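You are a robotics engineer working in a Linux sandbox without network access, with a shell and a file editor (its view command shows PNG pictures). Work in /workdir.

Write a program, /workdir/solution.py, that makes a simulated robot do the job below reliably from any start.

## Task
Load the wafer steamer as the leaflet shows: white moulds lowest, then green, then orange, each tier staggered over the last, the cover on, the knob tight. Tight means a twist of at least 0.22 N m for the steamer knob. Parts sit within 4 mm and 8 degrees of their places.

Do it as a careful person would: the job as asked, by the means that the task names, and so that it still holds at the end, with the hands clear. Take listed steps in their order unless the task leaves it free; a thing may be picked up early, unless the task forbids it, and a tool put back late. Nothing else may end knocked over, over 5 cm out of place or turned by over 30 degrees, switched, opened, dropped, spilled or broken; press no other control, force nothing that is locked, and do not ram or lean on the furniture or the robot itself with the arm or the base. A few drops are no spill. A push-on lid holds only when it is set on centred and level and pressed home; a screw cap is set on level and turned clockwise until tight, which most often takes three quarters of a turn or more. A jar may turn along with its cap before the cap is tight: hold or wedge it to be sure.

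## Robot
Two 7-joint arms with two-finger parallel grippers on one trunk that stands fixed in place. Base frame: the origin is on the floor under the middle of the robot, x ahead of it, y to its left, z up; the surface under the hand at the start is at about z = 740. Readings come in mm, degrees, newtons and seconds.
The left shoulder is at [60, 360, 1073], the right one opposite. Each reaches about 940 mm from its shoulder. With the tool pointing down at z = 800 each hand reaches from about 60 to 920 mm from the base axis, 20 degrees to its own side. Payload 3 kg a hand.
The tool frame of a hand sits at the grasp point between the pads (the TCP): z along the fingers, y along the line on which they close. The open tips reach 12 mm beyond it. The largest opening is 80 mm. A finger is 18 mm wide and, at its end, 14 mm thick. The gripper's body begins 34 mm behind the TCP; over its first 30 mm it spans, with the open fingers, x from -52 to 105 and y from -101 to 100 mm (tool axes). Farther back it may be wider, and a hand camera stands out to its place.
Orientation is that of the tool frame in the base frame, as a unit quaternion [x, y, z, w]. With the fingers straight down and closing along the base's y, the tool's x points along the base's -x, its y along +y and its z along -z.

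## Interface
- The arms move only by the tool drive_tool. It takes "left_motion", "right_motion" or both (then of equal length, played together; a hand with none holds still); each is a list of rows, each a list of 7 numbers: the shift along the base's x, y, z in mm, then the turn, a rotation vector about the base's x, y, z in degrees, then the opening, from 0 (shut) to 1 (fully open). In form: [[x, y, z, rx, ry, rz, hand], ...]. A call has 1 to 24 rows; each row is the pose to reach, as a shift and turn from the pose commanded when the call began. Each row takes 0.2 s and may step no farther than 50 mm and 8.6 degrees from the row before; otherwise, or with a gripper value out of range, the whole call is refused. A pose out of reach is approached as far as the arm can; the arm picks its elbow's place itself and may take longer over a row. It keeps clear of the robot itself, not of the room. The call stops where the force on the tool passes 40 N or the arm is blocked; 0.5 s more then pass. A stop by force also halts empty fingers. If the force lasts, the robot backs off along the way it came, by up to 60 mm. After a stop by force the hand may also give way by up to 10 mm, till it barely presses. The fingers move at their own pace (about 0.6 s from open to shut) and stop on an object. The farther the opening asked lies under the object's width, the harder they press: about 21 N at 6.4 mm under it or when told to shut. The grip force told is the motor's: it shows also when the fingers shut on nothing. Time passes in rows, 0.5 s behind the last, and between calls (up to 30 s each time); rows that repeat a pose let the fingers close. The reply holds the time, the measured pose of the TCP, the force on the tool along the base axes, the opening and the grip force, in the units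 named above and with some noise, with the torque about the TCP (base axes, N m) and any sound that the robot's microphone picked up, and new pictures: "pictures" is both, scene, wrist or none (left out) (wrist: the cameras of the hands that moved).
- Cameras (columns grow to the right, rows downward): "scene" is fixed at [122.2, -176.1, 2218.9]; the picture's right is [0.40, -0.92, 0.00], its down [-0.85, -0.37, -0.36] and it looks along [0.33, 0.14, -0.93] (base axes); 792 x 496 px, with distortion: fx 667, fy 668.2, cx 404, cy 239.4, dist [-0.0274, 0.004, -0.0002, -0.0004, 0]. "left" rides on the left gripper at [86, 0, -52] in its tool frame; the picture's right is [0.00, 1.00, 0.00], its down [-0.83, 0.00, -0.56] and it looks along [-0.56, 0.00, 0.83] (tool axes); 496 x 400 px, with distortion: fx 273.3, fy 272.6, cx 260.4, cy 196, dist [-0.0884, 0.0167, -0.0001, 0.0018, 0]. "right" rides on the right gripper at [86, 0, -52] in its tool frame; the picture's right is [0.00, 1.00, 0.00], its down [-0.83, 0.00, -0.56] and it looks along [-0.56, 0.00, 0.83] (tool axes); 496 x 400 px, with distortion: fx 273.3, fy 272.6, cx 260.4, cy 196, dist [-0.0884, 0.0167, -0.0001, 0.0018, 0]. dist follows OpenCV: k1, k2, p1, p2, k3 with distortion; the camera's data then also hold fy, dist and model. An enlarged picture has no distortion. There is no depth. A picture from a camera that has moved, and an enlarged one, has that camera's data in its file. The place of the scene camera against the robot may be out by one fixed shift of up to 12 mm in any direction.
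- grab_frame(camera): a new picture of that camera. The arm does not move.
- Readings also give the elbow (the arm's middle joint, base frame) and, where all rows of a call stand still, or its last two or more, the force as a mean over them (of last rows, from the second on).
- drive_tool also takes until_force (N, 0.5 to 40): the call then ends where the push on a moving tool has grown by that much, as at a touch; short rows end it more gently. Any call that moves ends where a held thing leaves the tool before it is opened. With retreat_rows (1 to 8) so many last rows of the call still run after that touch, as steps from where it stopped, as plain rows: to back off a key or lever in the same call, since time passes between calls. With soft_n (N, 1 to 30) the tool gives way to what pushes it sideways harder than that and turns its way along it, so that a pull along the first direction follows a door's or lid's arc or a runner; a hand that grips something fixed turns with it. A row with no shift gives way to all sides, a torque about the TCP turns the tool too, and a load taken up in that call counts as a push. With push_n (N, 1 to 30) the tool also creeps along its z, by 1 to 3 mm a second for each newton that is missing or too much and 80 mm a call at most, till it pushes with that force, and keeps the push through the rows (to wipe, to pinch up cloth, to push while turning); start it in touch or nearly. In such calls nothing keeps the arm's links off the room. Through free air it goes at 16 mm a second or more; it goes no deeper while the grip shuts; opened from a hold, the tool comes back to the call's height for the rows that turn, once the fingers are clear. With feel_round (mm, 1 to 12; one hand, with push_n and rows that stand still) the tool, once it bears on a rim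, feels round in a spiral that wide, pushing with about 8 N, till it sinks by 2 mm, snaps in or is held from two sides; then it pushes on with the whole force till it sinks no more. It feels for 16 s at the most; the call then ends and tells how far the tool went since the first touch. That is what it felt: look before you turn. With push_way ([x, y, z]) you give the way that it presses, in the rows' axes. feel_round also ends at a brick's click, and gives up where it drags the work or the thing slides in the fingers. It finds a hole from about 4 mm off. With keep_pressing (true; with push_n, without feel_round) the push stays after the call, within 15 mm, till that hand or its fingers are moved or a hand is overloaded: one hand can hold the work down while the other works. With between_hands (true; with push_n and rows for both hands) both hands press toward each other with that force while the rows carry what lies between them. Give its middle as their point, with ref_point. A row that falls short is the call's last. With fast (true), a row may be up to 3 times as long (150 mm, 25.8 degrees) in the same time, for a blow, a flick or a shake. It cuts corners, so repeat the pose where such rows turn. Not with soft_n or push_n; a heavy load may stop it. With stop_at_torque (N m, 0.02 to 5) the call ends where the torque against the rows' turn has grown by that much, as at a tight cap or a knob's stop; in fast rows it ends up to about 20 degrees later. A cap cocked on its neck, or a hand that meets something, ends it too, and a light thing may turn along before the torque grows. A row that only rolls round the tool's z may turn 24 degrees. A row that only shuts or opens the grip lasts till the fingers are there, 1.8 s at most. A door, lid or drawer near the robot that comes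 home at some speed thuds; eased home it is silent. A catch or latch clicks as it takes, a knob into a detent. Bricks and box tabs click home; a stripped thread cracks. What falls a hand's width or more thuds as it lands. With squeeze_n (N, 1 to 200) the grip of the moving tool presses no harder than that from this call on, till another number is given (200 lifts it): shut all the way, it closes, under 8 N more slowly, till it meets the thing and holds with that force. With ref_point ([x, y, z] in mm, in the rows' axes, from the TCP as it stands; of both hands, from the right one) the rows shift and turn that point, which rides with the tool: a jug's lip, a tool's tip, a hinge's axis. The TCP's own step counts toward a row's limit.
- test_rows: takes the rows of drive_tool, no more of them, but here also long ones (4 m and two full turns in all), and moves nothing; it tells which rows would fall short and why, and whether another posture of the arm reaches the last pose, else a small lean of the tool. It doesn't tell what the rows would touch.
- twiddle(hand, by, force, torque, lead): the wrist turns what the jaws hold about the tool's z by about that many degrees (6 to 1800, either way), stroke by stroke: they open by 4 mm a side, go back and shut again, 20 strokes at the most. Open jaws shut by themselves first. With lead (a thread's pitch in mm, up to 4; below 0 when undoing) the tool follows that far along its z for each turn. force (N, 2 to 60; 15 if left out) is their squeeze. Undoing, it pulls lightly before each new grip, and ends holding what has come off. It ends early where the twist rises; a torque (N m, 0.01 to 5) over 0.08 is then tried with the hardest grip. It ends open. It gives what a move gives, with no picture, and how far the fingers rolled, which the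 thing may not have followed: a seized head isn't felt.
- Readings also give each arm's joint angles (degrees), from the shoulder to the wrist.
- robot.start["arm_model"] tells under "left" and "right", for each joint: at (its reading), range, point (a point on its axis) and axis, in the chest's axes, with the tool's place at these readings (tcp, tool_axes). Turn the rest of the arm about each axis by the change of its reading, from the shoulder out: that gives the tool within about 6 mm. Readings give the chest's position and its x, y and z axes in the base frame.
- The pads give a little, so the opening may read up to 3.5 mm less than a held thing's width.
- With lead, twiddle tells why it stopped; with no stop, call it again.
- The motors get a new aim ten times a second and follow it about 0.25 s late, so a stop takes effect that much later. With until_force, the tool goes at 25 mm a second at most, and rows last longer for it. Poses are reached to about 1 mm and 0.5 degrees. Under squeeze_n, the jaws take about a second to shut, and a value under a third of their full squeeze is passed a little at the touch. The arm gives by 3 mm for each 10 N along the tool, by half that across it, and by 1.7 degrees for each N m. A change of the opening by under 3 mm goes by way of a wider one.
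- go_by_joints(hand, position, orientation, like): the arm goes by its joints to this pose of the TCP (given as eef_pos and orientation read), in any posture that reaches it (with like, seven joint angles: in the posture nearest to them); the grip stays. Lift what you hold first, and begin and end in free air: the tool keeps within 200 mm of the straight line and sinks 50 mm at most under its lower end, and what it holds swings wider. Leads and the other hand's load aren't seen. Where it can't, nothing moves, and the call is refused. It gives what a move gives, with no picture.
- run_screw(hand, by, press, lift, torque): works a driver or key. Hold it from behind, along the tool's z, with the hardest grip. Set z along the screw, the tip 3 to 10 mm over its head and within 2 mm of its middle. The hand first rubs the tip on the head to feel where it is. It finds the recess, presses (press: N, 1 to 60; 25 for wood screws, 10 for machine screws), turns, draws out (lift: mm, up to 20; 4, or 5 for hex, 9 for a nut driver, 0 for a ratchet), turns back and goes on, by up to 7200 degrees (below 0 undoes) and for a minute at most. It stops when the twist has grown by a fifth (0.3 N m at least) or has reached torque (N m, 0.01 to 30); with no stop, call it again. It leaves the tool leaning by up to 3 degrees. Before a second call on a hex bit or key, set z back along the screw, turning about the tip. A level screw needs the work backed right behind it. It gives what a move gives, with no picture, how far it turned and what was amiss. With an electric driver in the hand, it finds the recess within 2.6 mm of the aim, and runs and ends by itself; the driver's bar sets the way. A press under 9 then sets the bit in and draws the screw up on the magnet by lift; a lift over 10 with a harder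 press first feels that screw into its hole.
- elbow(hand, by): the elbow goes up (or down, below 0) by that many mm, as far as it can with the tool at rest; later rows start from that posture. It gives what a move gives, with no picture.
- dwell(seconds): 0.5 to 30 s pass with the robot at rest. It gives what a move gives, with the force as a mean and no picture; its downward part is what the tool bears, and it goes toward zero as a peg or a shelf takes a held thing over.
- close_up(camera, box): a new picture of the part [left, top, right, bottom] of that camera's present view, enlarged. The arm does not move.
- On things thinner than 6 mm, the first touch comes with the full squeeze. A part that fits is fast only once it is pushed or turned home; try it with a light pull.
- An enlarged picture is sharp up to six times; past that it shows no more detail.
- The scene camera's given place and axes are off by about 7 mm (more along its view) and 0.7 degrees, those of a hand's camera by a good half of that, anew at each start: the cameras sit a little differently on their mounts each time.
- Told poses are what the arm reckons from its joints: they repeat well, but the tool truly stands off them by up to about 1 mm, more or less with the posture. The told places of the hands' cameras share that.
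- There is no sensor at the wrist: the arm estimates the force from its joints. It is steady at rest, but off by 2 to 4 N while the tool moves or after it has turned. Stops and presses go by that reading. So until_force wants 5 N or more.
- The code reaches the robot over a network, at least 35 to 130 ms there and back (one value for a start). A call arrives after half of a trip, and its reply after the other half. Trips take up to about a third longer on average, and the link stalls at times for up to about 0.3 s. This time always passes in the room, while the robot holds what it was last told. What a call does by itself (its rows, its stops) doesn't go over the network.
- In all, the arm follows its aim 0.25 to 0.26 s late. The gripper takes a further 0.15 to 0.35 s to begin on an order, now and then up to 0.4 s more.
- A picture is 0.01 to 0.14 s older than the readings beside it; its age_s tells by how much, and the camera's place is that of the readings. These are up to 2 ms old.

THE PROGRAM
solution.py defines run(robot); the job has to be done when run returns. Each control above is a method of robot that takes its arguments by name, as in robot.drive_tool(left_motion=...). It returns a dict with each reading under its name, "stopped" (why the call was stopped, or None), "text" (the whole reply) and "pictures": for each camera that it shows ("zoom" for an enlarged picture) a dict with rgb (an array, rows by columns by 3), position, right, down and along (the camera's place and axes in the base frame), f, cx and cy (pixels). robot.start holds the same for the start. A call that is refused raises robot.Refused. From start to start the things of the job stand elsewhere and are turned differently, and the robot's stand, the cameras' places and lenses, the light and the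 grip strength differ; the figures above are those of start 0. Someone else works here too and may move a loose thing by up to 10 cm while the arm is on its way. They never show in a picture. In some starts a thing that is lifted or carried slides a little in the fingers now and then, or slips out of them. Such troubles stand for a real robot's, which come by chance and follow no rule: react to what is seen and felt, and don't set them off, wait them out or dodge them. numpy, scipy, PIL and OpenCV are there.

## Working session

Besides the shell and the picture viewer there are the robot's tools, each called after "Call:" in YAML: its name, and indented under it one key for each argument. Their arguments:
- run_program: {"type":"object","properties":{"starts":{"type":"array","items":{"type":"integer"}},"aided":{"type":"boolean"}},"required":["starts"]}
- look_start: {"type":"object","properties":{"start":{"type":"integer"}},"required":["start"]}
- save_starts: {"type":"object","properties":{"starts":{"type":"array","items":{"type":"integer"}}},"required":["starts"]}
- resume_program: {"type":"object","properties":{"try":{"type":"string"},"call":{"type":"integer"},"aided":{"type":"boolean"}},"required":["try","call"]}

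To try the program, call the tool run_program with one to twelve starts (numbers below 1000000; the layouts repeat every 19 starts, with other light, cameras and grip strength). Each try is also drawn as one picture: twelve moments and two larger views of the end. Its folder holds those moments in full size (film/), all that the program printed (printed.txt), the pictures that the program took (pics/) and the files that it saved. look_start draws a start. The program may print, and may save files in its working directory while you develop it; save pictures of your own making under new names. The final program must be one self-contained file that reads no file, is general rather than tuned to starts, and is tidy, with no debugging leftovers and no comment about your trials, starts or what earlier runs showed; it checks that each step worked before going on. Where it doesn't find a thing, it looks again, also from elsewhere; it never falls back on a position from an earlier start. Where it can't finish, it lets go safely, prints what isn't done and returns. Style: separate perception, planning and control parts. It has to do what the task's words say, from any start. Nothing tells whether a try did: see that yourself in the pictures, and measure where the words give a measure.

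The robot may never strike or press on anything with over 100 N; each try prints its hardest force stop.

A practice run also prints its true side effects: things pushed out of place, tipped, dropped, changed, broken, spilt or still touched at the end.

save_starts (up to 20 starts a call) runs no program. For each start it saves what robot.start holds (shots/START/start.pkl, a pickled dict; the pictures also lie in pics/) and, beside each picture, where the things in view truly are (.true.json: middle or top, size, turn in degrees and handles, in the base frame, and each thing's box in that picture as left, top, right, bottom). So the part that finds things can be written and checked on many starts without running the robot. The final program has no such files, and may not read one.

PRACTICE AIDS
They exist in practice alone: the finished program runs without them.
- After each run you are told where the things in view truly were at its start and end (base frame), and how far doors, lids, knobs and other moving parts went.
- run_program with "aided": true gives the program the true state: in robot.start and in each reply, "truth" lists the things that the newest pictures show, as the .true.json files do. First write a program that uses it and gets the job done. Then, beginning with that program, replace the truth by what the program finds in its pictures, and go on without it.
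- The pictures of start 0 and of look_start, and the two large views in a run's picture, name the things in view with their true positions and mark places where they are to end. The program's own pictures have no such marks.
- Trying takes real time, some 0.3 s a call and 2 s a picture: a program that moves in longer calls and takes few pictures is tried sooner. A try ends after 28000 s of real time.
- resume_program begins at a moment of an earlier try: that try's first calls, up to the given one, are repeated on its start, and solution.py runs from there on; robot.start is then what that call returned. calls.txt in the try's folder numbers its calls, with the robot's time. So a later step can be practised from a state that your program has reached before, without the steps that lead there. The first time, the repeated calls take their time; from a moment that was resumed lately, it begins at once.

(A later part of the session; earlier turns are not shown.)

```bash
cd /workdir && sed -n 1,420p src/1_perception.py
```

```text
# =====================================================================================
# Perception
# =====================================================================================

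SIGHT_RANGE = 620.0
EDGE_SWELL = 0.4        # pixels
TABLE_WARMTH = -0.6     # log red/blue of the table in neutral light
TINTS = {"white": (0.04, -0.08), "green": (-0.35, -0.65), "orange": (0.45, -0.75)}


class View:
    """A hand camera's picture, its geometry, and which of its pixels are unobstructed."""

    def __init__(self, picture, mounting_error):
        self.picture = picture
        self.rgb = np.asarray(picture["rgb"], np.float32)
        smooth = cv2.GaussianBlur(self.rgb, (0, 0), 0.9)
        warmth = np.log((smooth[..., 0] + 8) / (smooth[..., 2] + 8))
        cast = colour_cast(warmth)
        red, blue = smooth[..., 0] / np.exp(cast), smooth[..., 2]
        channels = np.dstack([smooth, 0.8 * blue - np.minimum(red, 1.2 * blue)])
        self.gradients = [cv2.Sobel(channels, cv2.CV_32F, *order, scale=1 / 8) for order in ((1, 0), (0, 1))]
        self.faintest_edge = np.clip(2.5 * np.median(np.hypot(*self.gradients)[..., :3]), 0.7, 1.5)
        self.warmth = warmth - cast
        self.table_limit = np.where(self.rgb[..., 2] > 245, max(-0.33, -0.2 - cast), -0.33)    # glare leaves it paler
        self.clear = np.zeros(self.rgb.shape[:2], np.float32)
        self.clear[3:-3, 3:-3] = 1
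        self.correct(mounting_error)

    def correct(self, mounting_error):
        """Apply a shift and a turn, in the camera's own axes, to its told pose."""
        axes = np.stack([self.picture[name] for name in ("right", "down", "along")], axis=1)
        self.position = self.picture["position"] + axes @ mounting_error[:3]
        self.axes = axes @ Rotation.from_rotvec(mounting_error[3:], degrees=True).as_matrix()

    def project(self, points):
        picture = self.picture
        local = (points - self.position) @ self.axes
        depth = np.maximum(local[..., 2], 1.0)
        x, y = local[..., 0] / depth, local[..., 1] / depth
        if picture.get("dist") is not None:
            k1, k2, p1, p2, k3 = picture["dist"]
            r = np.minimum(x * x + y * y, 2.5)
            gain = 1 + r * (k1 + r * (k2 + r * k3))
            u, v = np.clip(x, -2, 2), np.clip(y, -2, 2)
            x, y = (x * gain + 2 * p1 * u * v + p2 * (r + 2 * u * u),
                    y * gain + 2 * p2 * u * v + p1 * (r + 2 * v * v))
        return np.stack([picture["cx"] + picture["f"] * x,
                         picture["cy"] + picture.get("fy", picture["f"]) * y], axis=-1)

    def pixels_per_mm(self, point):
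        return self.picture["f"] / max((point - self.position) @ self.axes[:, 2], 30.0)

    def sees(self, points):
        return sample(self.clear, self.project(points)) > 0.99

    def behind(self, solids):
        """This view without the pixels that these convex solids cover."""
        view = copy.copy(self)
        view.clear = self.clear.copy()
        for solid in solids:
            hull = cv2.convexHull(np.clip(self.project(solid), -3e4, 3e4).astype(np.int32))
            cv2.fillConvexPoly(view.clear, hull, 0)
            cv2.polylines(view.clear, [hull], True, 0, 5)
        return view

    def table_mask(self):
        """Pixels that show the blue table."""
        return (self.warmth < self.table_limit).astype(np.float32)

    def edge_strength(self, pixels, normals, on_table):
        """Change along the normals: toward blue for an edge against the table, else of any colour."""
        change = sum(sample(g, pixels) * normals[..., k:k + 1] for k, g in enumerate(self.gradients))
        if on_table:
            return np.maximum(change[..., 3], 0)
        return np.sqrt((change[..., :3] ** 2).mean(axis=-1))


def colour_cast(warmth):
    """How much too warm a picture is, judged by the table, which is the bluest thing in it."""
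    table = np.median(warmth[warmth < np.percentile(warmth, 5) + 0.25])
    return np.float32(np.clip(table - TABLE_WARMTH, -0.3, 0.19))


def sample(image, pixels):
    """Bilinear samples of an image at any array of pixels; zero outside it."""
    flat = np.clip(pixels, -10, 1e4).reshape(-1, 2).astype(np.float32)
    padded = np.resize(flat, (len(flat) // 512 + 1, 512, 2))
    values = cv2.remap(image, padded, None, cv2.INTER_LINEAR)
    return values.reshape(-1, *image.shape[2:])[:len(flat)].reshape(pixels.shape[:-1] + image.shape[2:])


def hand_solids(position, rotation, opening, margin):
    """What a hand's camera sees of its own hand, as convex solids."""
    boxes = np.concatenate([finger_boxes(opening), HAND_BOXES[:1]]) + [-margin, margin]
    return [position + np.array(list(itertools.product(*box))) @ rotation.T for box in boxes]


def span(limit, step):
    return np.arange(-limit, limit + step / 2, step)


def grid(*ranges):
    return np.array(list(itertools.product(*(np.atleast_1d(r) for r in ranges))), float)


def best_supported(matches, expected=None):
    """The match that lies best on edges; one near the expected match wins if it is nearly as good."""
    def merit(match):
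        surprise = 0.0 if expected is None else (np.linalg.norm(match.position - expected.position)
                                                 + 30 * np.linalg.norm((match.rotation - expected.rotation) @ UP))
        return match.support * min(match.visible / 0.3, 1) - np.interp(surprise, (0, 6, 25, 50), (0, 0.12, 0.16, 1))

    return max(matches, key=merit)


@dataclass(frozen=True, eq=False)
class Match:
    """An outline laid over a view.

    It is moved by steps of six numbers: a shift along and a turn about `axes`, the turn
    through `pivot`, which is a point of the part's frame.
    """
    view: View
    outline: np.ndarray
    position: np.ndarray
    rotation: np.ndarray
    on_table: bool = True
    axes: np.ndarray = field(default_factory=lambda: np.eye(3))
    pivot: np.ndarray = field(default_factory=lambda: np.zeros(3))
    support: float = 0.0    # the share of the visible outline that lies on an edge
    visible: float = 0.0

    @property
    def yaw(self):
        return bearing(self.rotation[:, 0])

    @property
    def lean(self):
        return float(np.degrees(np.arccos(min(self.rotation[2, 2], 1.0))))

    @property
    def coverage(self):
        return self.support * self.visible

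    @property
    def convincing(self):
        return self.support > 0.5 and self.visible > 0.2

    def poses(self, steps):
        rotations = Rotation.from_rotvec(steps[:, 3:] @ self.axes.T, degrees=True).as_matrix() @ self.rotation
        return self.position + steps[:, :3] @ self.axes.T + (self.rotation - rotations) @ self.pivot, rotations

    def moved(self, step):
        positions, rotations = self.poses(np.array([step], float))
        return replace(self, position=positions[0], rotation=rotations[0])

    def trace(self, steps):
        """Pixels and picture normals of the outline after each step."""
        positions, rotations = self.poses(steps)
        turned = rotations.transpose(0, 2, 1)
        points = positions[:, None] + self.outline[:, :3] @ turned
        pixels = self.view.project(points)
        along = self.view.project(points + 0.1 * np.cross(UP, self.outline[:, 3:]) @ turned) - pixels
        normals = along[..., ::-1] * [-1, 1]
        return pixels, normals / (np.linalg.norm(normals, axis=-1, keepdims=True) + 1e-9)

    def scores(self, steps):
        """How well the outline lies on edges after each step."""
        scores = []
        for chunk in np.array_split(steps, len(steps) // 1000 + 1):
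            pixels, normals = self.trace(chunk)
            across = self.view.edge_strength(pixels, normals, self.on_table)
            along = self.view.edge_strength(pixels, normals[..., ::-1] * [-1, 1], False)
            seen = sample(self.view.clear, pixels)
            scores.append((seen * across / (across + 2 * along + 5)).sum(axis=1) / (seen.sum(axis=1) + 5))
        return np.concatenate(scores)

    def shortlist(self, count, *ranges):
        """This match at the highest few peaks of the score, among all steps in these six ranges."""
        steps = grid(*ranges)
        scores = self.scores(steps).reshape([np.size(r) for r in ranges])
        peaks = np.flatnonzero(scores == ndimage.maximum_filter(scores, 3))
        return [self.moved(steps[k]) for k in peaks[np.argsort(-scores.ravel()[peaks])[:count]]]

    def search(self, *ranges):
        return self.shortlist(1, *ranges)[0]

    def nearest_edges(self, pixels, normals, reach):
        """For each outline point: the offset to an edge along its normal, and whether there is one."""
        offsets = np.linspace(-reach, reach, 2 * int(np.ceil(reach * 2)) + 1)
        probes = pixels[:, None] + offsets[:, None] * normals[:, None]
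        strength = self.view.edge_strength(probes, normals[:, None], self.on_table)
        before, middle, after = strength[:, :-2], strength[:, 1:-1], strength[:, 2:]
        peaks = middle * ((middle >= before) & (middle > after)) * np.exp(-(offsets[1:-1] / reach) ** 2)
        best = np.arange(len(pixels)), peaks.argmax(axis=1)
        fraction = (after[best] - before[best]) / (4 * middle[best] - 2 * (before[best] + after[best]) + 1e-6)
        found = offsets[1:-1][best[1]] + np.clip(fraction, -1, 1) * (offsets[1] - offsets[0])
        return found, peaks[best] > self.view.faintest_edge

    def misfit(self, swell, window):
        """For each outline point: whether it is seen and has an edge, the offset to it, and what moves it."""
        pixels, normals = self.trace(np.vstack([np.zeros(6), 0.05 * np.eye(6)]))
        seen = sample(self.view.clear, pixels[0]) > 0.99
        offsets, found = self.nearest_edges(pixels[0] + swell * normals[0], normals[0], window)
        return seen, seen & found, offsets, ((pixels[1:] - pixels[0]) * normals[0]).sum(axis=-1).T / 0.05

    def refine(self, freedom, reach=4.0, other_views=()):
        """Pull the outline onto edges within `reach` mm; `freedom` scales each of the six numbers.

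        A seventh unknown takes up the swelling of outlines by blur and glare.
        """
        freedom = np.asarray(freedom, float)
        scale = self.view.pixels_per_mm(self.position + self.rotation @ self.outline[:, :3].mean(axis=0))
        tolerance = max(0.8, 0.25 * scale)
        match, total = self, np.zeros(7)
        for window in np.geomspace(max(reach * scale, 4 * tolerance), 3 * tolerance, 5):
            misfits = [replace(match, view=view).misfit(EDGE_SWELL * total[6], window)
                       for view in (self.view, *other_views)]
            seen, found, offsets, slopes = map(np.concatenate, zip(*misfits))
            slopes = np.column_stack([slopes * freedom, np.full(len(slopes), EDGE_SWELL)])
            step = np.zeros(7)
            for spread in np.geomspace(2 * window, window / 3.5, 6):
                weights = found / (1 + ((offsets - slopes @ step) / spread) ** 2) ** 2
                step = np.linalg.solve(slopes.T * weights @ slopes + np.eye(7),
                                       slopes.T * weights @ offsets - total)
            total += step
            match = match.moved(step[:6] * freedom)
        fits = found & (np.abs(offsets - slopes @ step) < tolerance)
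        return replace(match, support=fits.sum() / max(seen.sum(), 1), visible=seen.mean())


class TableGrid:
    """A level raster over the room in front of the robot."""
    STEP = 2.0
    xs = np.arange(200.0, 1200.0, STEP)
    ys = np.arange(-900.0, 900.0, STEP)
    cells = np.stack(np.meshgrid(xs, ys, [0.0], indexing="ij"), axis=-1)[:, :, 0].astype(np.float32)


def find_discs(view, radius, z, threshold):
    """Centres of level circles of this size that are less blue than their surroundings."""
    pixels = view.project(TableGrid.cells + z * UP)
    seen = cv2.erode((sample(view.clear, pixels) > 0.99).astype(np.uint8), np.ones((3, 3)))
    warmth = cv2.GaussianBlur(np.minimum(sample(view.warmth, pixels), 0.25), (0, 0), 0.7)
    slopes = np.gradient(warmth)
    weight = seen / (np.hypot(*slopes) + 0.03)
    half = int(radius / TableGrid.STEP) + 3
    offsets = np.mgrid[-half:half + 1, -half:half + 1]
    distance = np.hypot(*offsets) + 1e-6
    ring = np.exp(-((distance - radius / TableGrid.STEP) / 0.8) ** 2)
    score = -sum(cv2.filter2D(slope * weight, -1, ring * offset / distance / ring.sum())
                 for slope, offset in zip(slopes, offsets))
    peaks = (score > threshold) & (score == cv2.dilate(score, np.ones((half, half))))
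    return list(TableGrid.cells[peaks][np.argsort(-score[peaks])] + z * UP)


def candidate_poses(view, kind, table_z):
    radius, height = kind.disc
    centres = [at_height(c, table_z) for c in find_discs(view, radius, table_z + height, 0.36)[:16]]
    if kind is not LEAF:
        return [(centre, 0.0) for centre in centres]
    poses = []
    for a, b in itertools.permutations(centres, 2):
        if abs(level_distance(a, b) - SEAT_DISTANCE * np.sqrt(3)) < 6:
            middle = (a + b) / 2 + SEAT_DISTANCE / 2 * heading(bearing(b - a) + 90)
            poses.append((middle, bearing(a - middle)))
    return poses


def confirm(view, table, kind, position, yaw):
    """The fitted outline, if the view shows a part of this kind about there, on the table."""
    match = Match(view, kind.outline, position, about_z(yaw))
    if kind is KNOB:
        match = match.search((-1, 0, 1), (-1, 0, 1), 0, 0, 0, np.arange(0, 60, 5))
    match = match.refine([5, 5, 0, 0, 0, 5 if kind.symmetry else 0])
    if match.visible < 0.6 or (kind is LEAF and match.coverage < 0.63):     # two lobes also fit its mirror image
        return None
    scaled = match.refine([5, 5, 5, 0, 0, 1], 2.0)
    if abs(scaled.position[2] - position[2]) > 0.045 * (view.position[2] - position[2]):
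        return None
    points = match.position + kind.outline[:, :3] @ match.rotation.T
    away = 6 * kind.outline[:, 3:] @ match.rotation.T
    seen = view.sees(points)
    outside, inside = (sample(table, view.project(points + sign * away))[seen].mean() for sign in (1, -1))
    if scaled.support > (0.4 if kind in (FOOT, COVER) else 0.65) and outside > 0.25 and inside < 0.25:
        return replace(match, support=scaled.support)
    return None


def detect_parts(view, table_z):
    """The parts that this view shows standing on the table."""
    table, parts = view.table_mask(), []
    for kind in (COVER, FOOT, LEAF, MOULD, KNOB):
        matches = [confirm(view, table, kind, position, yaw)
                   for position, yaw in candidate_poses(view, kind, table_z)
                   if np.linalg.norm(position - view.position) < SIGHT_RANGE]
        for match in sorted(filter(None, matches), key=lambda m: -m.support):
            if all(level_distance(match.position, other.position) > kind.disc[0] + other.kind.disc[0] - 4
                   for other in parts):
                tints = [mould_tint(view, match.position)] if kind is MOULD else []
                parts.append(Part(kind, match.position, match.yaw, tints))
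    return parts


def mould_tint(view, position):
    """Log red/green and blue/green of a mould's filling, and a weight that is low under glare."""
    points = position + np.vstack([circle(r, MOULD.height - 1, 16)[:, :3] for r in (5, 10, 15)])
    seen = view.sees(points)
    if not seen.any():
        return 0.0, 0.0, 1e-6
    red, green, blue = np.median(sample(view.rgb, view.project(points[seen])), axis=0) + 4
    return np.log(red / green), np.log(blue / green), 0.02 if green > 235 else 1.0


def colour_name(tints):
    tints = np.array(tints)
    mean = np.average(tints[:, :2], axis=0, weights=tints[:, 2])
    return min(TINTS, key=lambda name: np.linalg.norm((mean - TINTS[name]) * (1.5, 1.0)))


def landmarks(view, parts):
    """(height over the table, rough place, pixel) of the points that a view shows precisely."""
    marks = []
    for part in parts:
        if part.kind in (FOOT, COVER):
            continue
        turn = 1 if part.kind is LEAF else 0
        match = Match(view, part.kind.outline, part.position, part.rotation).refine([9, 9, 9] + [turn] * 3, 2.0)
        if match.visible > 0.85 and match.support > 0.8:
            height = part.kind.disc[1]
            for offset in SEAT_DISTANCE * heading(np.array(LOBES)) if turn else np.zeros((1, 3)):
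                pixel = view.project(match.position + match.rotation @ (offset + height * UP))
                marks.append((height, part.position + part.rotation @ offset, pixel))
    return marks


def calibrate(views, table_z):
    """The camera's mounting error and the table's height that make all views of one hand agree."""
    places, heights, sightings = [], [], []
    for view in views:
        indices, pixels = [], []
        for height, place, pixel in landmarks(view, detect_parts(view, table_z)):
            known = [k for k, p in enumerate(places) if heights[k] == height and level_distance(p, place) < 22]
            if not known:
                places.append(place[:2])
                heights.append(height)
            indices.append(known[0] if known else len(places) - 1)
            pixels.append(pixel)
        if indices:
            sightings.append((view, indices, np.array(pixels)))
    if len(sightings) < 4:
        return None
    start = np.concatenate([np.zeros(6), [table_z], np.ravel(places)])

    def errors(values):
        points = np.column_stack([values[7:].reshape(-1, 2), values[6] + np.array(heights)])
        rows = [0.3 * (values - start)[:7] / [3, 3, 3, 0.4, 0.4, 0.4, 3]]
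        for view, indices, pixels in sightings:
            view.correct(values[:6])
            rows.append((view.project(points[indices]) - pixels).ravel())
        return np.concatenate(rows)

    rough = least_squares(errors, start, loss="soft_l1", f_scale=0.5, x_scale="jac", max_nfev=40).x
    best = least_squares(errors, rough, loss="cauchy", f_scale=0.4, x_scale="jac", max_nfev=40).x
    for view in views:
        view.correct(best[:6])
    return best[:6], best[6]


def fit_level(view, outline, position, yaw, reach, turn):
    """An outline against the table, up to `reach` mm and `turn` degrees from where it was."""
    match = Match(view, outline[::2], position, about_z(yaw))
    starts = match.shortlist(10, span(reach, 2), span(reach, 2), 0, 0, 0, span(turn, 3)) if reach > 10 else [match]
    starts = [start.search(span(8, 0.8), span(8, 0.8), 0, 0, 0, span(min(turn, 8), 1)) for start in starts]
    return max((replace(start, outline=outline).refine([3, 3, 0, 0, 0, min(turn, 3)], 1.5) for start in starts),
               key=lambda fit: fit.coverage)


def fit_rod(view, outline, position, turn):
    """Edges round the rod, in an enlarged view from straight above."""
    match = Match(view, outline, position, np.eye(3), on_table=False)
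    starts = match.shortlist(6, span(2.4, 0.15), span(2.4, 0.15), 0, 0, 0, span(turn, 3))
    return best_supported(start.refine([1, 1, 2, 0, 0, min(turn, 5)], 0.3) for start in starts)


CLOSE_OUTLINES = {
    LEAF: LEAF.outline,
    MOULD: np.vstack([MOULD.outline, circle(25.15, MOULD.height, hole=True)]),
    COVER: np.vstack([COVER.outline, circle(12.8, 21.6, 32)]),
    KNOB: KNOB.outline,
}


def fit_standing(view, kind, position, rotation):
    """A part of known height and lean, in a close view; not all of it need stand out against the table."""
    turn = 1 if kind.symmetry else 0
    plain = Match(view, kind.outline, position, rotation).refine([5, 5, 0, 0, 0, 5 * turn])
    if plain.support > 0.8:
        return plain
    match = Match(view, CLOSE_OUTLINES[kind], position, rotation, on_table=False)
    starts = match.shortlist(8, span(4.2, 0.3), span(4.2, 0.3), 0, 0, 0, span(4 * turn, 1))
    return best_supported([plain] + [start.refine([2, 2, 0.3, 0.3, 0.3, 3 * turn], 0.6) for start in starts])


def plain_patch(view, centre, rotation):
    """Walk outward from a point in its plane; returns the offsets at which the first edges are met."""
    step = max(0.25, 0.7 / view.pixels_per_mm(centre))
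    offsets = heading(np.arange(0.0, 360.0, 2.5))[:, None] * np.arange(4.0, 34.0, step)[:, None] @ rotation.T
    shades = np.log(sample(view.rgb, view.project(centre + offsets)) + 30)
    change = np.abs(ndimage.gaussian_filter(shades, (1, 1.5, 0), (0, 1, 0), mode=("wrap", "nearest", "nearest")))
    hidden = ~view.sees(centre + offsets)
    ends = (change.mean(axis=-1) > max(0.015, 4 * np.median(change))) | hidden
    ends[:, -1] = True
    first = np.arange(len(ends)), ends.argmax(axis=1)
    return offsets[first][~hidden[first]]


def filling_shift(view, position):
    """How far a mould's filling lies from where it would at this place, and the share of its edge that agrees."""
```

```bash
cd /workdir && sed -n 420,545p src/1_perception.py
```

```text
    """How far a mould's filling lies from where it would at this place, and the share of its edge that agrees."""
    edge = plain_patch(view, position + FILLING_TOP * UP, np.eye(3))
    circles = grid(span(8, 0.4), span(8, 0.4), FILLING_RADIUS + span(0.8, 0.4))
    misses = level_distance(edge, circles[:, None]) - circles[:, 2:]
    shares = np.exp(-misses ** 2).sum(axis=1) / max(len(edge), 1)
    return np.hypot(*circles[shares.argmax(), :2]), shares.max()


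def shows_mould_at(view, position):
    shift, share = filling_shift(view, position)
    return shift < 3.5 and share > 0.6


def weigh_filling(kind, match):
    """A mould's match, with the edge of its filling counted in: the rim's own edges are easily mixed up."""
    if kind is not MOULD:
        return match
    edge = plain_patch(match.view, match.position + FILLING_TOP * match.rotation[:, 2], match.rotation)
    share = np.exp(-(np.linalg.norm(edge, axis=1) - FILLING_RADIUS) ** 2).sum() / max(len(edge), 1)
    return replace(match, support=match.support + 0.4 * (share - 0.35))


def fit_close(view, kind, position, rotation):
    """The whole pose of a part close to the camera; it may have slid or swung from where it is expected."""
    sight = position + kind.grip_height * UP - view.position
    sight /= np.linalg.norm(sight)
    across = heading(bearing(view.axes[:, 0]))
    outline = CLOSE_OUTLINES[kind]
    if kind is MOULD:       # its lower edge shows on the camera's side
        outline = np.vstack([outline, circle(24.7, 0.9, 24, arc=bearing(sight @ rotation) + np.array([110, 250]))])
    match = Match(view, outline, position, rotation, on_table=False,
                  axes=np.column_stack([np.cross(across, sight), across, sight]), pivot=kind.grip_height * UP)
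    turn = 1 if kind.symmetry else 0

    def settle(start, reach, twist=0.0):
        start = replace(start, axes=about_z(bearing(across) - 90)).moved([0, 0, 0, 0, 0, twist])
        return weigh_filling(kind, start.refine([5, 2, 5, 1, 8, 8 * turn], reach))

    def best_near(start):
        starts = replace(start, axes=match.axes).shortlist(12, span(3, 0.3), span(1.6, 0.4), span(3, 1),
                                                           0, span(4, 2), 0)
        return best_supported([settle(s, 0.6) for s in starts]
                              + [settle(start, 2.5, twist) for twist in span(15 * turn, 3)], match)

    best = best_near(match)
    if best.support < 0.75:
        rough = best_supported(settle(match.moved(step), 5.0, twist) for twist in span(15 * turn, 15)
                               for step in grid(span(9, 3), 0, span(8, 8), 0, span(21, 7), 0))
        best = best_supported([best, rough, best_near(rough)], match)
    return best


def fit_knob(view, position):
    """The place and turn of the knob on the rod."""
    match = Match(view, KNOB.outline[::2], position, np.eye(3), False, about_z(bearing(view.axes[:, 0])))
    starts = match.shortlist(12, span(7, 0.7), span(7, 1), span(6, 0.3), 0, 0, span(30, 5))
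    return best_supported(replace(start, outline=KNOB.outline).refine([2, 2, 5, 1, 1, 5], 0.8) for start in starts)


def find_rims(views, kind, supports, table_z):
    """Poses of the circles of this kind's size that all views show, lying on some of these points."""
    radius, height = kind.disc
    count, random = 600_000, np.random.default_rng(0)

    def scatter(limit):
        return limit * np.sqrt(random.random((count, 1))) * heading(360 * random.random(count))

    def score(steps):
        return np.min([rim.scores(steps.reshape(-1, 6)) for rim in rims], axis=0).reshape(steps.shape[:-1])

    def leaders(steps, cell):
        steps = steps[np.argsort(-score(steps))]
        return steps[np.sort(np.unique(steps[:, :3] // cell, axis=0, return_index=True)[1])]

    rims = [Match(view, circle(radius, 0, 20), np.zeros(3), np.eye(3), on_table=False) for view in views]
    leans = scatter(42.0)
    centres = random.choice(supports, count)
    centres += Rotation.from_rotvec(leans, degrees=True).apply(scatter(kind.radius) + height * UP)
    lowest = centres[:, 2] - height - radius * np.sin(np.radians(np.linalg.norm(leans, axis=1)))
    steps = leaders(np.hstack([centres, leans])[lowest > table_z - 6], 6.0)[:800]
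    for spread in (1.0, 0.7, 0.5, 0.3):
        trials = steps[:, None] + spread * random.normal(0, [1.2, 1.2, 4, 7, 7, 0], (len(steps), 50, 6))
        trials[:, 0] = steps
        steps = trials[np.arange(len(steps)), score(trials).argmax(axis=1)]
    return zip(*rims[0].poses(leaders(steps, 10.0)[:60]))


def has_plain_top(match):
    """Whether this is a mould's rim rather than the ring of an empty seat, which has holes."""
    edge = plain_patch(match.view, match.position + FILLING_TOP * match.rotation[:, 2], match.rotation)
    return (np.linalg.norm(edge, axis=1) < 15).sum() < 0.2 * len(edge)


def perched_part(kind, match):
    lean = Rotation.from_matrix(match.rotation @ about_z(-match.yaw)).as_rotvec(degrees=True)
    tints = [mould_tint(match.view, match.position + MOULD.height * (match.rotation[:, 2] - UP))]
    return Part(kind, match.position, match.yaw, tints if kind is MOULD else [], tuple(lean))


def find_perched(views, kind, supports, table_z):
    """What may be parts of this kind that lie on some of these points; the clearest first."""
    turn = 1 if kind.symmetry else 0
    middle = np.array([SEAT_DISTANCE if kind is LEAF else 0.0, 0.0, kind.disc[1]])
    matches = []
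    for centre, rotation in find_rims(views, kind, supports, table_z) if len(supports) else ():
        match = Match(views[0], kind.outline, centre - rotation @ middle, rotation, False, rotation, middle)
        match = match.search(0, 0, 0, span(6 * turn, 3), span(6 * turn, 3), span(180 * turn, 2))
        matches.append(match.refine([3, 3, 5, 8, 8, 5 * turn], 2.0, views[1:]))
    return [perched_part(kind, m) for m in sorted(matches, key=lambda m: -m.support)
            if m.convincing and (kind is not MOULD or has_plain_top(m))]


def fit_perched(views, part):
    """The whole pose of a fallen part, from enlarged views of it."""
    kind, turn = part.kind, 1 if part.kind.symmetry else 0
    best = Match(views[0], CLOSE_OUTLINES[kind], part.position, part.rotation, False, pivot=kind.disc[1] * UP)
    random = np.random.default_rng(0)
    for spread in (1.0, 0.7, 0.4):
        starts = [best.moved(step) for step in spread * random.normal(0, [1, 1, 4, 8, 8, 4 * turn], (40, 6))]
        best = best_supported([best] + [s.refine([3, 3, 5, 8, 8, 5 * turn], 2 * spread, views[1:]) for s in starts])
    return best
```

```bash
cd /workdir && cat src/2_planning.py
```

```text
# =====================================================================================
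# Planning
# =====================================================================================

class Steamer:
    """What is on the foot so far, and where the next parts belong."""

    def __init__(self, centre):
        self.centre = centre
        self.in_doubt = False   # it was last seen away from its known place, or not at all
        self.hex_yaw = 0.0
        self.leaf_yaws = []
        self.filled = set()     # (tier, seat)
        self.covered = False
        self.knob_on = False

    def origin(self, table_z, height=0.0):
        return at_height(self.centre, table_z + height)

    def tier_origin(self, table_z, tier):
        return self.origin(table_z, COLLAR_TOP + tier * TIER_HEIGHT)

    def leaf_yaw(self, tier):
        return self.hex_yaw + 60.0 * tier

    def seat(self, table_z, tier, seat):
        offset = SEAT_DISTANCE * heading(self.leaf_yaws[tier] + LOBES[seat])
        return self.tier_origin(table_z, tier) + offset + PLATE_TOP * UP

    def built_up(self, tiers, centre):
        """The steamer as it will be at this place with so many tiers; one more stands for the cover."""
        steamer = Steamer(centre)
        steamer.leaf_yaws = [self.leaf_yaw(tier) for tier in range(min(tiers, len(TIER_COLOURS)))]
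        steamer.filled = set(itertools.product(range(len(steamer.leaf_yaws)), range(len(LOBES))))
        steamer.covered = tiers > len(TIER_COLOURS)
        return steamer

    def parts(self, table_z):
        parts = [Part(FOOT, self.origin(table_z))]
        parts += [Part(LEAF, self.tier_origin(table_z, t), yaw) for t, yaw in enumerate(self.leaf_yaws)]
        parts += [Part(MOULD, self.seat(table_z, *place)) for place in self.filled]
        if self.covered:
            parts.append(Part(COVER, self.origin(table_z, COVER_SEAT)))
        if self.knob_on:
            parts.append(Part(KNOB, self.origin(table_z, KNOB_START)))
        return parts

    def solids(self, table_z):
        return [solid for part in self.parts(table_z) for solid in part.solids]

    def top_outline(self):
        """What shows from above of the topmost wide part, that part's height, and its turn unless it is round."""
        tier = len(self.leaf_yaws) - 1
        if self.covered:
            return circle(*COVER.disc, 72), COVER_SEAT, None
        if tier < 0:
            return FOOT.outline, 0.0, None
        outlines = [lobe_outline(angle, (tier, seat) in self.filled) for seat, angle in enumerate(LOBES)]
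        return np.vstack(outlines), COLLAR_TOP + tier * TIER_HEIGHT, self.leaf_yaws[tier]

    def solids_above(self, table_z, z):
        """The steamer cut off below this height."""
        return [np.maximum(s, [-np.inf, -np.inf, z]) for s in self.solids(table_z) if s[:, 2].max() > z + 5]


class World:
    """The map of the table: loose parts, the steamer, and the tall things behind them."""

    def __init__(self):
        self.table_z = NOMINAL_TABLE_Z
        self.parts = []
        self.steamer = None
        self.table = np.zeros(TableGrid.cells.shape[:2], bool)
        self.backdrop = np.empty((0, 3))
        self.sides = (-np.inf, np.inf)
        self.failed_poses = []      # where the present step has gone wrong; its next try keeps off them

    def loose(self, kind, colour=None):
        return [p for p in self.parts if p.kind is kind and colour in (None, p.colour)]

    def forget(self, part):
        self.parts = [other for other in self.parts if other is not part]

    def note_parts(self, view, table_z):
        """Bring the map up to date with what a view shows."""
        if self.steamer and self.steamer.leaf_yaws:
            view = view.behind(self.steamer.solids(table_z))
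        table, unseen = view.table_mask(), list(self.parts)
        for part in detect_parts(view, table_z):
            same = [p for p in unseen if p.kind is part.kind
                    and level_distance(p.position, part.position) < 1.7 * part.kind.disc[0]]
            if same:
                unseen.remove(same[0])
                same[0].position, same[0].yaw = part.position, part.yaw
                same[0].tints += part.tints
            else:
                self.parts.append(part)
        for part in unseen:
            outline = part.kind.outline
            inside = part.position + (outline[:, :3] - 8 * outline[:, 3:]) @ part.rotation.T
            if (sample(table, view.project(inside)) * view.sees(inside)).mean() > 0.6:
                self.forget(part)
        self.forget_lookalikes()

    def forget_lookalikes(self):
        """Seen alone, a leaf's lobe looks like a white mould, and its hub like the knob."""
        for leaf in self.loose(LEAF):
            for parts, spots, reach in ((self.loose(MOULD, "white"), leaf.lobes, 25),
                                        (self.loose(KNOB), leaf.position, 40)):
                for part in parts:
                    if level_distance(part.position, spots).min() < reach:
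                        self.forget(part)

    def note_table(self, views):
        """Find the table's extent; a big bite out of it is something tall, such as the leaflet."""
        cells = TableGrid.cells + self.table_z * UP
        for view in views:
            self.table |= sample(view.table_mask() * view.clear, view.project(cells)) > 0.9
        labels, _ = ndimage.label(ndimage.binary_opening(self.table, iterations=3))
        self.table = ndimage.binary_fill_holes(labels == 1 + np.argmax(np.bincount(labels.ravel(), minlength=2)[1:]))
        if not self.table.any():
            return
        self.sides = tuple(np.percentile(cells[self.table][:, 1], (1, 99)))
        hull = cv2.convexHull(cv2.findNonZero(self.table.astype(np.uint8)))
        hidden = (cv2.fillConvexPoly(np.zeros(self.table.shape, np.uint8), hull, 1) > 0) & ~self.table
        labels, _ = ndimage.label(ndimage.binary_opening(hidden, np.ones((9, 9))))
        tall = np.isin(labels, labels[ndimage.distance_transform_edt(labels) * TableGrid.STEP > 70])
        columns = np.flatnonzero(tall.any(axis=0))
        if len(columns):
            fronts = TableGrid.xs[tall[:, columns].argmax(axis=0)]
            ys = np.arange(TableGrid.ys[columns[0]] - 20, TableGrid.ys[columns[-1]] + 30, 20.0)
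            self.backdrop = np.array([
                (np.interp(y, TableGrid.ys[columns], fronts) + back, y, self.table_z + z)
                for y in ys for z in np.arange(0, 281, 20) for back in np.arange(z / 2.1, 200, 40)])

    def obstacles(self, without=None, steamer_from=None):
        """Points on everything that stands on the table."""
        solids = [s for part in self.parts if part is not without and part.kind is not FOOT for s in part.solids]
        if self.steamer:
            solids += self.steamer.solids_above(self.table_z, steamer_from or self.table_z - 5)
        return np.vstack(solids + [self.backdrop])

    def supports(self, spot):
        """Points near this spot on which a falling part may have come to rest."""
        points = np.vstack([s for part in self.parts for s in part.solids] + self.steamer.solids(self.table_z))
        return points[(level_distance(points, spot) < 170) & (points[:, 2] > self.table_z + 2)]

    def explains(self, sighting, slack):
        """Whether what looks like a fallen part lies within `slack` of a known one, or is the ring of a seat."""
        known = self.parts + self.steamer.parts(self.table_z)
        rings = [lobe + SEAT_RING_TOP * UP for leaf in known if leaf.kind is LEAF for lobe in leaf.lobes]
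        return (any(part.kind is sighting.kind and np.linalg.norm(part.top - sighting.top) < slack for part in known)
                or any(np.linalg.norm(ring - sighting.top) < 7 for ring in rings))

    def with_steamer(self, steamer):
        world = copy.copy(self)
        world.steamer = steamer
        return world

    def free_spots(self, radius):
        """Places on the table with room for a part of this radius, and the room to spare."""
        room = ndimage.distance_transform_edt(self.table)[::10, ::10].ravel() * TableGrid.STEP - 20
        spots = (TableGrid.cells[::10, ::10] + self.table_z * UP).reshape(-1, 3)
        for part in self.parts:
            room = np.minimum(room, level_distance(spots, part.position) - part.kind.radius)
        room = np.minimum(room, level_distance(spots, self.steamer.centre) - COVER.radius - 45) - radius
        return spots[room > 12], room[room > 12]


class Kinematics:
    """An arm's model, used to keep to postures well inside its reach and its joints' ranges."""

    def __init__(self, model, chest_position, chest_axes):
        chest = np.array(chest_axes, float)
        self.home = np.array(model["at"], float)
        self.points = np.array(model["point"]) @ chest + chest_position
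        self.axes = np.array(model["axis"]) @ chest
        self.tcp = np.array(model["tcp"]) @ chest + chest_position
        self.rotation = (np.array(model["tool_axes"]) @ chest).T
        self.low, self.high = (np.array(model["range"], float) + [12, -12]).T
        self.low[3:6] = 42, -115, 14      # elbow not straight, wrist not flipped
        self.high[4] = 115

    @property
    def shoulder(self):
        return self.points[0]

    @property
    def easy_spot(self):
        return self.shoulder * [1, 0.72, 1] + [470, 0, 0]

    def forward(self, angles):
        rotation, shift = Rotation.identity(len(angles)), np.zeros((len(angles), 3))
        points, axes = [], []
        for joint in range(7):
            points.append(rotation.apply(self.points[joint]) + shift)
            axes.append(rotation.apply(self.axes[joint]))
            turn = Rotation.from_rotvec(axes[-1] * (angles - self.home)[:, joint:joint + 1], degrees=True)
            rotation, shift = turn * rotation, turn.apply(shift - points[-1]) + points[-1]
        return (np.stack(points, axis=1), np.stack(axes, axis=1),
                rotation.apply(self.tcp) + shift, rotation.as_matrix() @ self.rotation)

    def solve(self, poses):
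        """For each pose: the degrees to spare at the tightest joint, and the joints' places."""
        positions, yaws, tilts = (np.array([getattr(p, name) for p in poses], float)
                                  for name in ("position", "yaw", "tilt"))
        angles = np.tile(self.home, (len(poses), 1))
        for progress in np.linspace(0.1, 2.5, 25):
            points, axes, tcp, rotation = self.forward(angles)
            share = min(progress, 1.0)
            wanted = tool_rotation(yaws * share, tilts * np.clip(progress - 1, 0, 1))
            error = np.hstack([(self.tcp + (positions - self.tcp) * share - tcp) / 300,
                               np.cross(rotation, wanted, axis=1).sum(axis=2) / 2])
            jacobian = np.concatenate([np.cross(axes, tcp[:, None] - points) / 300, axes], axis=2)
            pull = np.linalg.solve(jacobian.transpose(0, 2, 1) @ jacobian + 1e-3 * np.eye(6), error[..., None])
            angles += np.clip(np.degrees(jacobian @ pull)[..., 0], -25, 25)
        spare = np.minimum(angles - self.low, self.high - angles).min(axis=1)
        return np.where(np.linalg.norm(error, axis=1) < 0.003, spare, -90.0), points

    def reaches(self, pose):
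        return self.solve([pose])[0][0] > 0


def clearance(pose, opening, obstacles):
    """Least distance from the hand at this pose to the obstacle points."""
    near = obstacles[level_distance(obstacles, pose.position) < 260]
    boxes = np.concatenate([HAND_BOXES, finger_boxes(opening)])
    local = ((near - pose.position) @ pose.rotation)[:, None]
    outside = np.maximum(np.maximum(boxes[..., 0] - local, local - boxes[..., 1]), 0)
    return np.sqrt((outside ** 2).sum(axis=-1).min(initial=1e4))


def rate_poses(kinematics, world, poses, opening, obstacles):
    """How good each pose is for working at; minus infinity if it is out of reach or touches something."""
    spare, joints = kinematics.solve(poses)
    scores = np.full(len(poses), -np.inf)
    for k in np.flatnonzero(spare > 0):
        wrist = np.array([joints[k, 5], poses[k].position - 210 * poses[k].rotation[:, 2]])
        if wrist[:, 1].min() < world.sides[0] - 20 or wrist[:, 1].max() > world.sides[1] + 20:
            continue
        room = clearance(poses[k], opening, obstacles)
        if room > 3 and np.linalg.norm(obstacles[:, None] - wrist, axis=-1).min(initial=1e3) > 90:
            failures = sum(level_distance(p.position, poses[k].position) < 70 and abs(p.yaw - poses[k].yaw) < 35
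                           for p in world.failed_poses)
            scores[k] = min(room, 14) / 5 + min(spare[k], 25) / 15 - 1.5 * failures
    return scores


GRIP_TILTS = {
    FOOT: (44.0,),      # the rod passes between the palm and the camera
    LEAF: (44.0,),
    MOULD: (0.0, 10.0, -10.0, 20.0, -20.0),
    COVER: (0.0, 15.0, -15.0, 30.0),
    KNOB: (0.0,),
}
TABLE_TILTS = (0.0, 15.0, -15.0, -24.0, 30.0, 44.0)


def tool_yaws(kinematics):
    return np.sign(kinematics.shoulder[1]) * np.arange(-210.0, 131.0, 10.0)


def pick_yaws(kinematics, part, goal_yaw=None):
    yaws = tool_yaws(kinematics)
    if goal_yaw is not None:
        return yaws + wrap(part.yaw - goal_yaw, 10.0)
    if part.kind in (KNOB, FOOT):       # each pad across two of the six lobes or corners
        return yaws[yaws % 60 == 0] + wrap(part.yaw, 60.0)
    return yaws


def grip_pose(kind, position, yaw, tilt):
    """The pads on the part, with the fingertips' lowest corner equally high at any tilt."""
    dip = 9 * (np.cos(np.radians(tilt)) + abs(np.sin(np.radians(tilt))) - 1)
    return pose_with(PAD_CENTRE, position + (kind.grip_height + dip) * UP, yaw, tilt)


def grip_options(kinematics, world, kind, position, yaws, tilts, obstacles):
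    """(score, pose) of the workable ways to hold a part that stands at this place."""
    poses = [grip_pose(kind, position, yaw, tilt) for tilt in tilts for yaw in yaws]
    scores = rate_poses(kinematics, world, poses, kind.opening, obstacles) if poses else []
    return [(score - abs(pose.tilt) / 50, pose) for score, pose in zip(scores, poses) if np.isfinite(score)]


def best_pose(options):
    return max(options, key=lambda option: option[0], default=(0, None))[1]


@dataclass(frozen=True)
class Transfer:
    part: Part
    goal: np.ndarray
    score: float
    pick: ToolPose
    place: ToolPose


def plan_transfer(kinematics, world, part, goal, goal_yaw=None):
    """The best way for one arm to take a part and set it at the goal, or None."""
    kind, yaws = part.kind, tool_yaws(kinematics)
    if goal[2] < world.table_z + 8:
        tilts, steamer_from = TABLE_TILTS, None
    else:
        tilts, steamer_from = GRIP_TILTS[kind], goal[2] if kind is MOULD else np.inf
    places = grip_options(kinematics, world, kind, goal, yaws, tilts, world.obstacles(part, steamer_from))
    picks = grip_options(kinematics, world, kind, part.position, pick_yaws(kinematics, part, goal_yaw),
                         {pose.tilt for _, pose in places}, world.obstacles(part))
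    transfers = [Transfer(part, goal, a + b - abs(place.yaw - pick.yaw) / 300, pick, place)
                 for a, pick in picks for b, place in places if pick.tilt == place.tilt
                 and (goal_yaw is None or abs(wrap(place.yaw - pick.yaw + part.yaw - goal_yaw, kind.symmetry)) < 1)]
    return max(transfers, key=lambda t: t.score, default=None)


def spare_spots(world, radius, near):
    """A few roomy places on the table, near a point."""
    spots, room = world.free_spots(radius)
    return spots[np.argsort(level_distance(spots, near) - 3 * np.minimum(room, 50))][:48:8]


def plan_relay(giver, taker, world, part, goal):
    """How `giver` brings the part to a spot from which `taker` can bring it to the goal, or None."""
    for spot in spare_spots(world, part.kind.radius, (giver.easy_spot + taker.easy_spot) / 2):
        if plan_transfer(taker, world, replace(part, position=spot), goal):
            if transfer := plan_transfer(giver, world, part, spot):
                return transfer
    return None


def plan_rescue(kinematics, world, part):
    """A grip on a part that has fallen onto something, with the closing line across its lean; or None."""
    obstacles, options = world.obstacles(part), []
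    for yaw, rise in itertools.product(pick_yaws(kinematics, part), (0.0, 6.0)):
        pitch, roll, _ = np.degrees(np.arcsin(np.clip(part.rotation[:, 2] @ about_z(yaw), -1, 1)))
        if abs(roll) < 11:
            grips = grip_options(kinematics, world, part.kind, part.upright_position + rise * UP, [yaw],
                                 pitch + np.array(TABLE_TILTS), obstacles)
            options += [(score - abs(roll) / 4 - rise / 3, pose) for score, pose in grips]
    return best_pose(options)


def plan_put_aside(kinematics, world, load, pose):
    """A free spot for a held part and the tool's yaw there; or None."""
    for spot in spare_spots(world, load.kind.radius, (pose.position + kinematics.easy_spot) / 2):
        options = grip_options(kinematics, world, load.kind, spot, tool_yaws(kinematics), [load.tilt],
                               world.obstacles())
        if options:
            return spot, best_pose((score - abs(p.yaw - pose.yaw) / 150, p) for score, p in options).yaw
    return None


def plan_site(arms, world):
    """The place nearest to the foot's own at which every seat is within reach."""
    foot = world.steamer.centre
    arms = sorted(arms, key=lambda kinematics: level_distance(kinematics.shoulder, foot))

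    def can_fill(site, tier, seat):
        steamer = world.steamer.built_up(tier + 1, site)
        steamer.filled.remove((tier, seat))
        goal = steamer.seat(world.table_z, tier, seat)
        obstacles = np.vstack(steamer.solids_above(world.table_z, goal[2]) + [world.backdrop])
        return any(len(grip_options(kinematics, world, MOULD, goal, tool_yaws(kinematics), GRIP_TILTS[MOULD],
                                    obstacles)) > 2 for kinematics in arms)

    for shift in (0, 30, 47, 80, 120, 170):
        site = foot + shift * heading(bearing(arms[0].shoulder - foot))
        if all(can_fill(site, *place) for place in itertools.product(range(2), range(len(LOBES)))):
            return site
    return foot


def parts_in_the_way(arms, world, site):
    """Loose parts that a steamer at this site would hem in before their turn."""
    hemmed = []
    for part in world.parts:
        if part.kind is FOOT or level_distance(part.position, site) > 200:
            continue
        tiers = {LEAF: 2, COVER: 3, KNOB: 4}.get(part.kind) or TIER_COLOURS.index(part.colour) + 1
        obstacles = np.vstack(world.steamer.built_up(tiers, site).solids(world.table_z) + [world.backdrop])
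        ways = sum(len(grip_options(kinematics, world, part.kind, part.position, pick_yaws(kinematics, part),
                                    GRIP_TILTS[part.kind], obstacles)) for kinematics in arms)
        if ways < 2 or level_distance(part.position, site) < LEAF.radius + part.kind.radius + 6:
            hemmed.append(part)
    return hemmed


def plan_view(kinematics, world, target, distance, tilts, near_yaw):
    """A pose whose camera looks at the target, from straight above if the tilt allows; or None."""
    poses = []
    for tilt, yaw in itertools.product(tilts, tool_yaws(kinematics)):
        sight = -UP if tilt >= 20 else tool_rotation(yaw, tilt) @ CAMERA_AXIS
        poses.append(pose_with(CAMERA_MOUNT, target - distance * sight, yaw, tilt))
    scores = rate_poses(kinematics, world, poses, FULL_OPENING, world.obstacles())
    scores -= [abs(p.yaw - near_yaw) / 60 + tilts.index(p.tilt) for p in poses]
    return poses[np.argmax(scores)] if np.isfinite(scores.max()) else None


def between(a, b, share):
    return ToolPose(a.position + (b.position - a.position) * share,
                    a.yaw + (b.yaw - a.yaw) * share, a.tilt + (b.tilt - a.tilt) * share)


def plan_track(kinematics, start, goal):
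    """Closely spaced poses from start to goal, bowed toward easy reach where the straight line is not."""
    count = int(max(level_distance(start.position, goal.position) / 18,
                    np.hypot(goal.yaw - start.yaw, goal.tilt - start.tilt) / 9)) + 2
    shares = np.linspace(0, 1, count)
    line = [between(start, goal, share) for share in shares]
    tracks = [[between(pose, ToolPose(at_height(kinematics.easy_spot, pose.position[2]), pose.yaw),
                       bow * np.sin(np.pi * share)) for pose, share in zip(line, shares)]
              for bow in (0.0, 0.15, 0.3, 0.5)]
    spare = kinematics.solve(sum(tracks, []))[0].reshape(len(tracks), count).min(axis=1)
    return tracks[np.argmax(np.minimum(spare, -3) - np.arange(len(tracks)))]


def plan_route(kinematics, start, goal, obstacles, load):
    """Corners of a route that keeps low and rises only where something is in the way."""
    lowest = min(start.position[2], goal.position[2])

    def is_clear(pose):
        if clearance(pose, FULL_OPENING, obstacles) < 18:
            return False
        if load is None:
            return True
        underside = pose.position + pose.rotation @ load.offset
        beneath = obstacles[level_distance(obstacles, underside) < load.kind.radius + 20]
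        return not (beneath[:, 2] > underside[2] - 14).any()

    poses = []
    for pose in plan_track(kinematics, start, goal):
        pose = pose.raised(lowest - pose.position[2])
        while not is_clear(pose):
            pose = pose.raised(12.0)
        poses.append(pose)
    heights = np.array([pose.position[2] for pose in poses])
    needed = ndimage.maximum_filter1d(heights, 3)
    needed[[0, -1]] = np.maximum(needed[[0, -1]], [start.position[2], goal.position[2]])
    index = np.arange(len(poses))
    ramped = (needed - 20.0 * np.abs(np.subtract.outer(index, index))).max(axis=1)
    return [pose.raised(rise) for pose, rise in zip(poses, ramped - heights)] + [goal]


def pace(corners, step, turn=7.5):
    """Poses along the corners, one for each row, starting and ending gently."""
    values = np.array([[*c.position, c.yaw, c.tilt] for c in corners])
    change = np.diff(values, axis=0)
    rows = np.maximum(np.linalg.norm(change[:, :3], axis=1) / step, np.linalg.norm(change[:, 3:], axis=1) / turn)
    marks = np.concatenate([[0], np.cumsum(rows + 1e-6)])
    if marks[-1] < 0.4:
        return [corners[-1]]
    speeds = np.array([0.3, 0.7] + [1.0] * max(0, int(np.ceil(marks[-1])) - 2) + [0.7, 0.3])
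    stations = np.cumsum(speeds) / speeds.sum() * marks[-1]
    paced = np.column_stack([np.interp(stations, marks, column) for column in values.T])
    return [ToolPose(row[:3], row[3], row[4]) for row in paced]


@dataclass(frozen=True, eq=False)
class Load:
    """A held part and its pose in the tool frame."""
    part: Part
    offset: np.ndarray
    rotation: np.ndarray

    @property
    def kind(self):
        return self.part.kind

    @property
    def tilt(self):
        """The tool's tilt that holds the part level."""
        return float(np.degrees(np.arctan2(self.rotation[0, 2], -self.rotation[2, 2])))

    def pose_for(self, position, tool_yaw, part_yaw=None):
        """The tool pose that stands the part level at this place, turned to `part_yaw` if given."""
        if part_yaw is not None:
            tool_yaw += wrap(part_yaw - bearing(tool_rotation(tool_yaw, self.tilt) @ self.rotation[:, 0]),
                             self.kind.symmetry)
        return pose_with(self.offset, position, tool_yaw, self.tilt)
```

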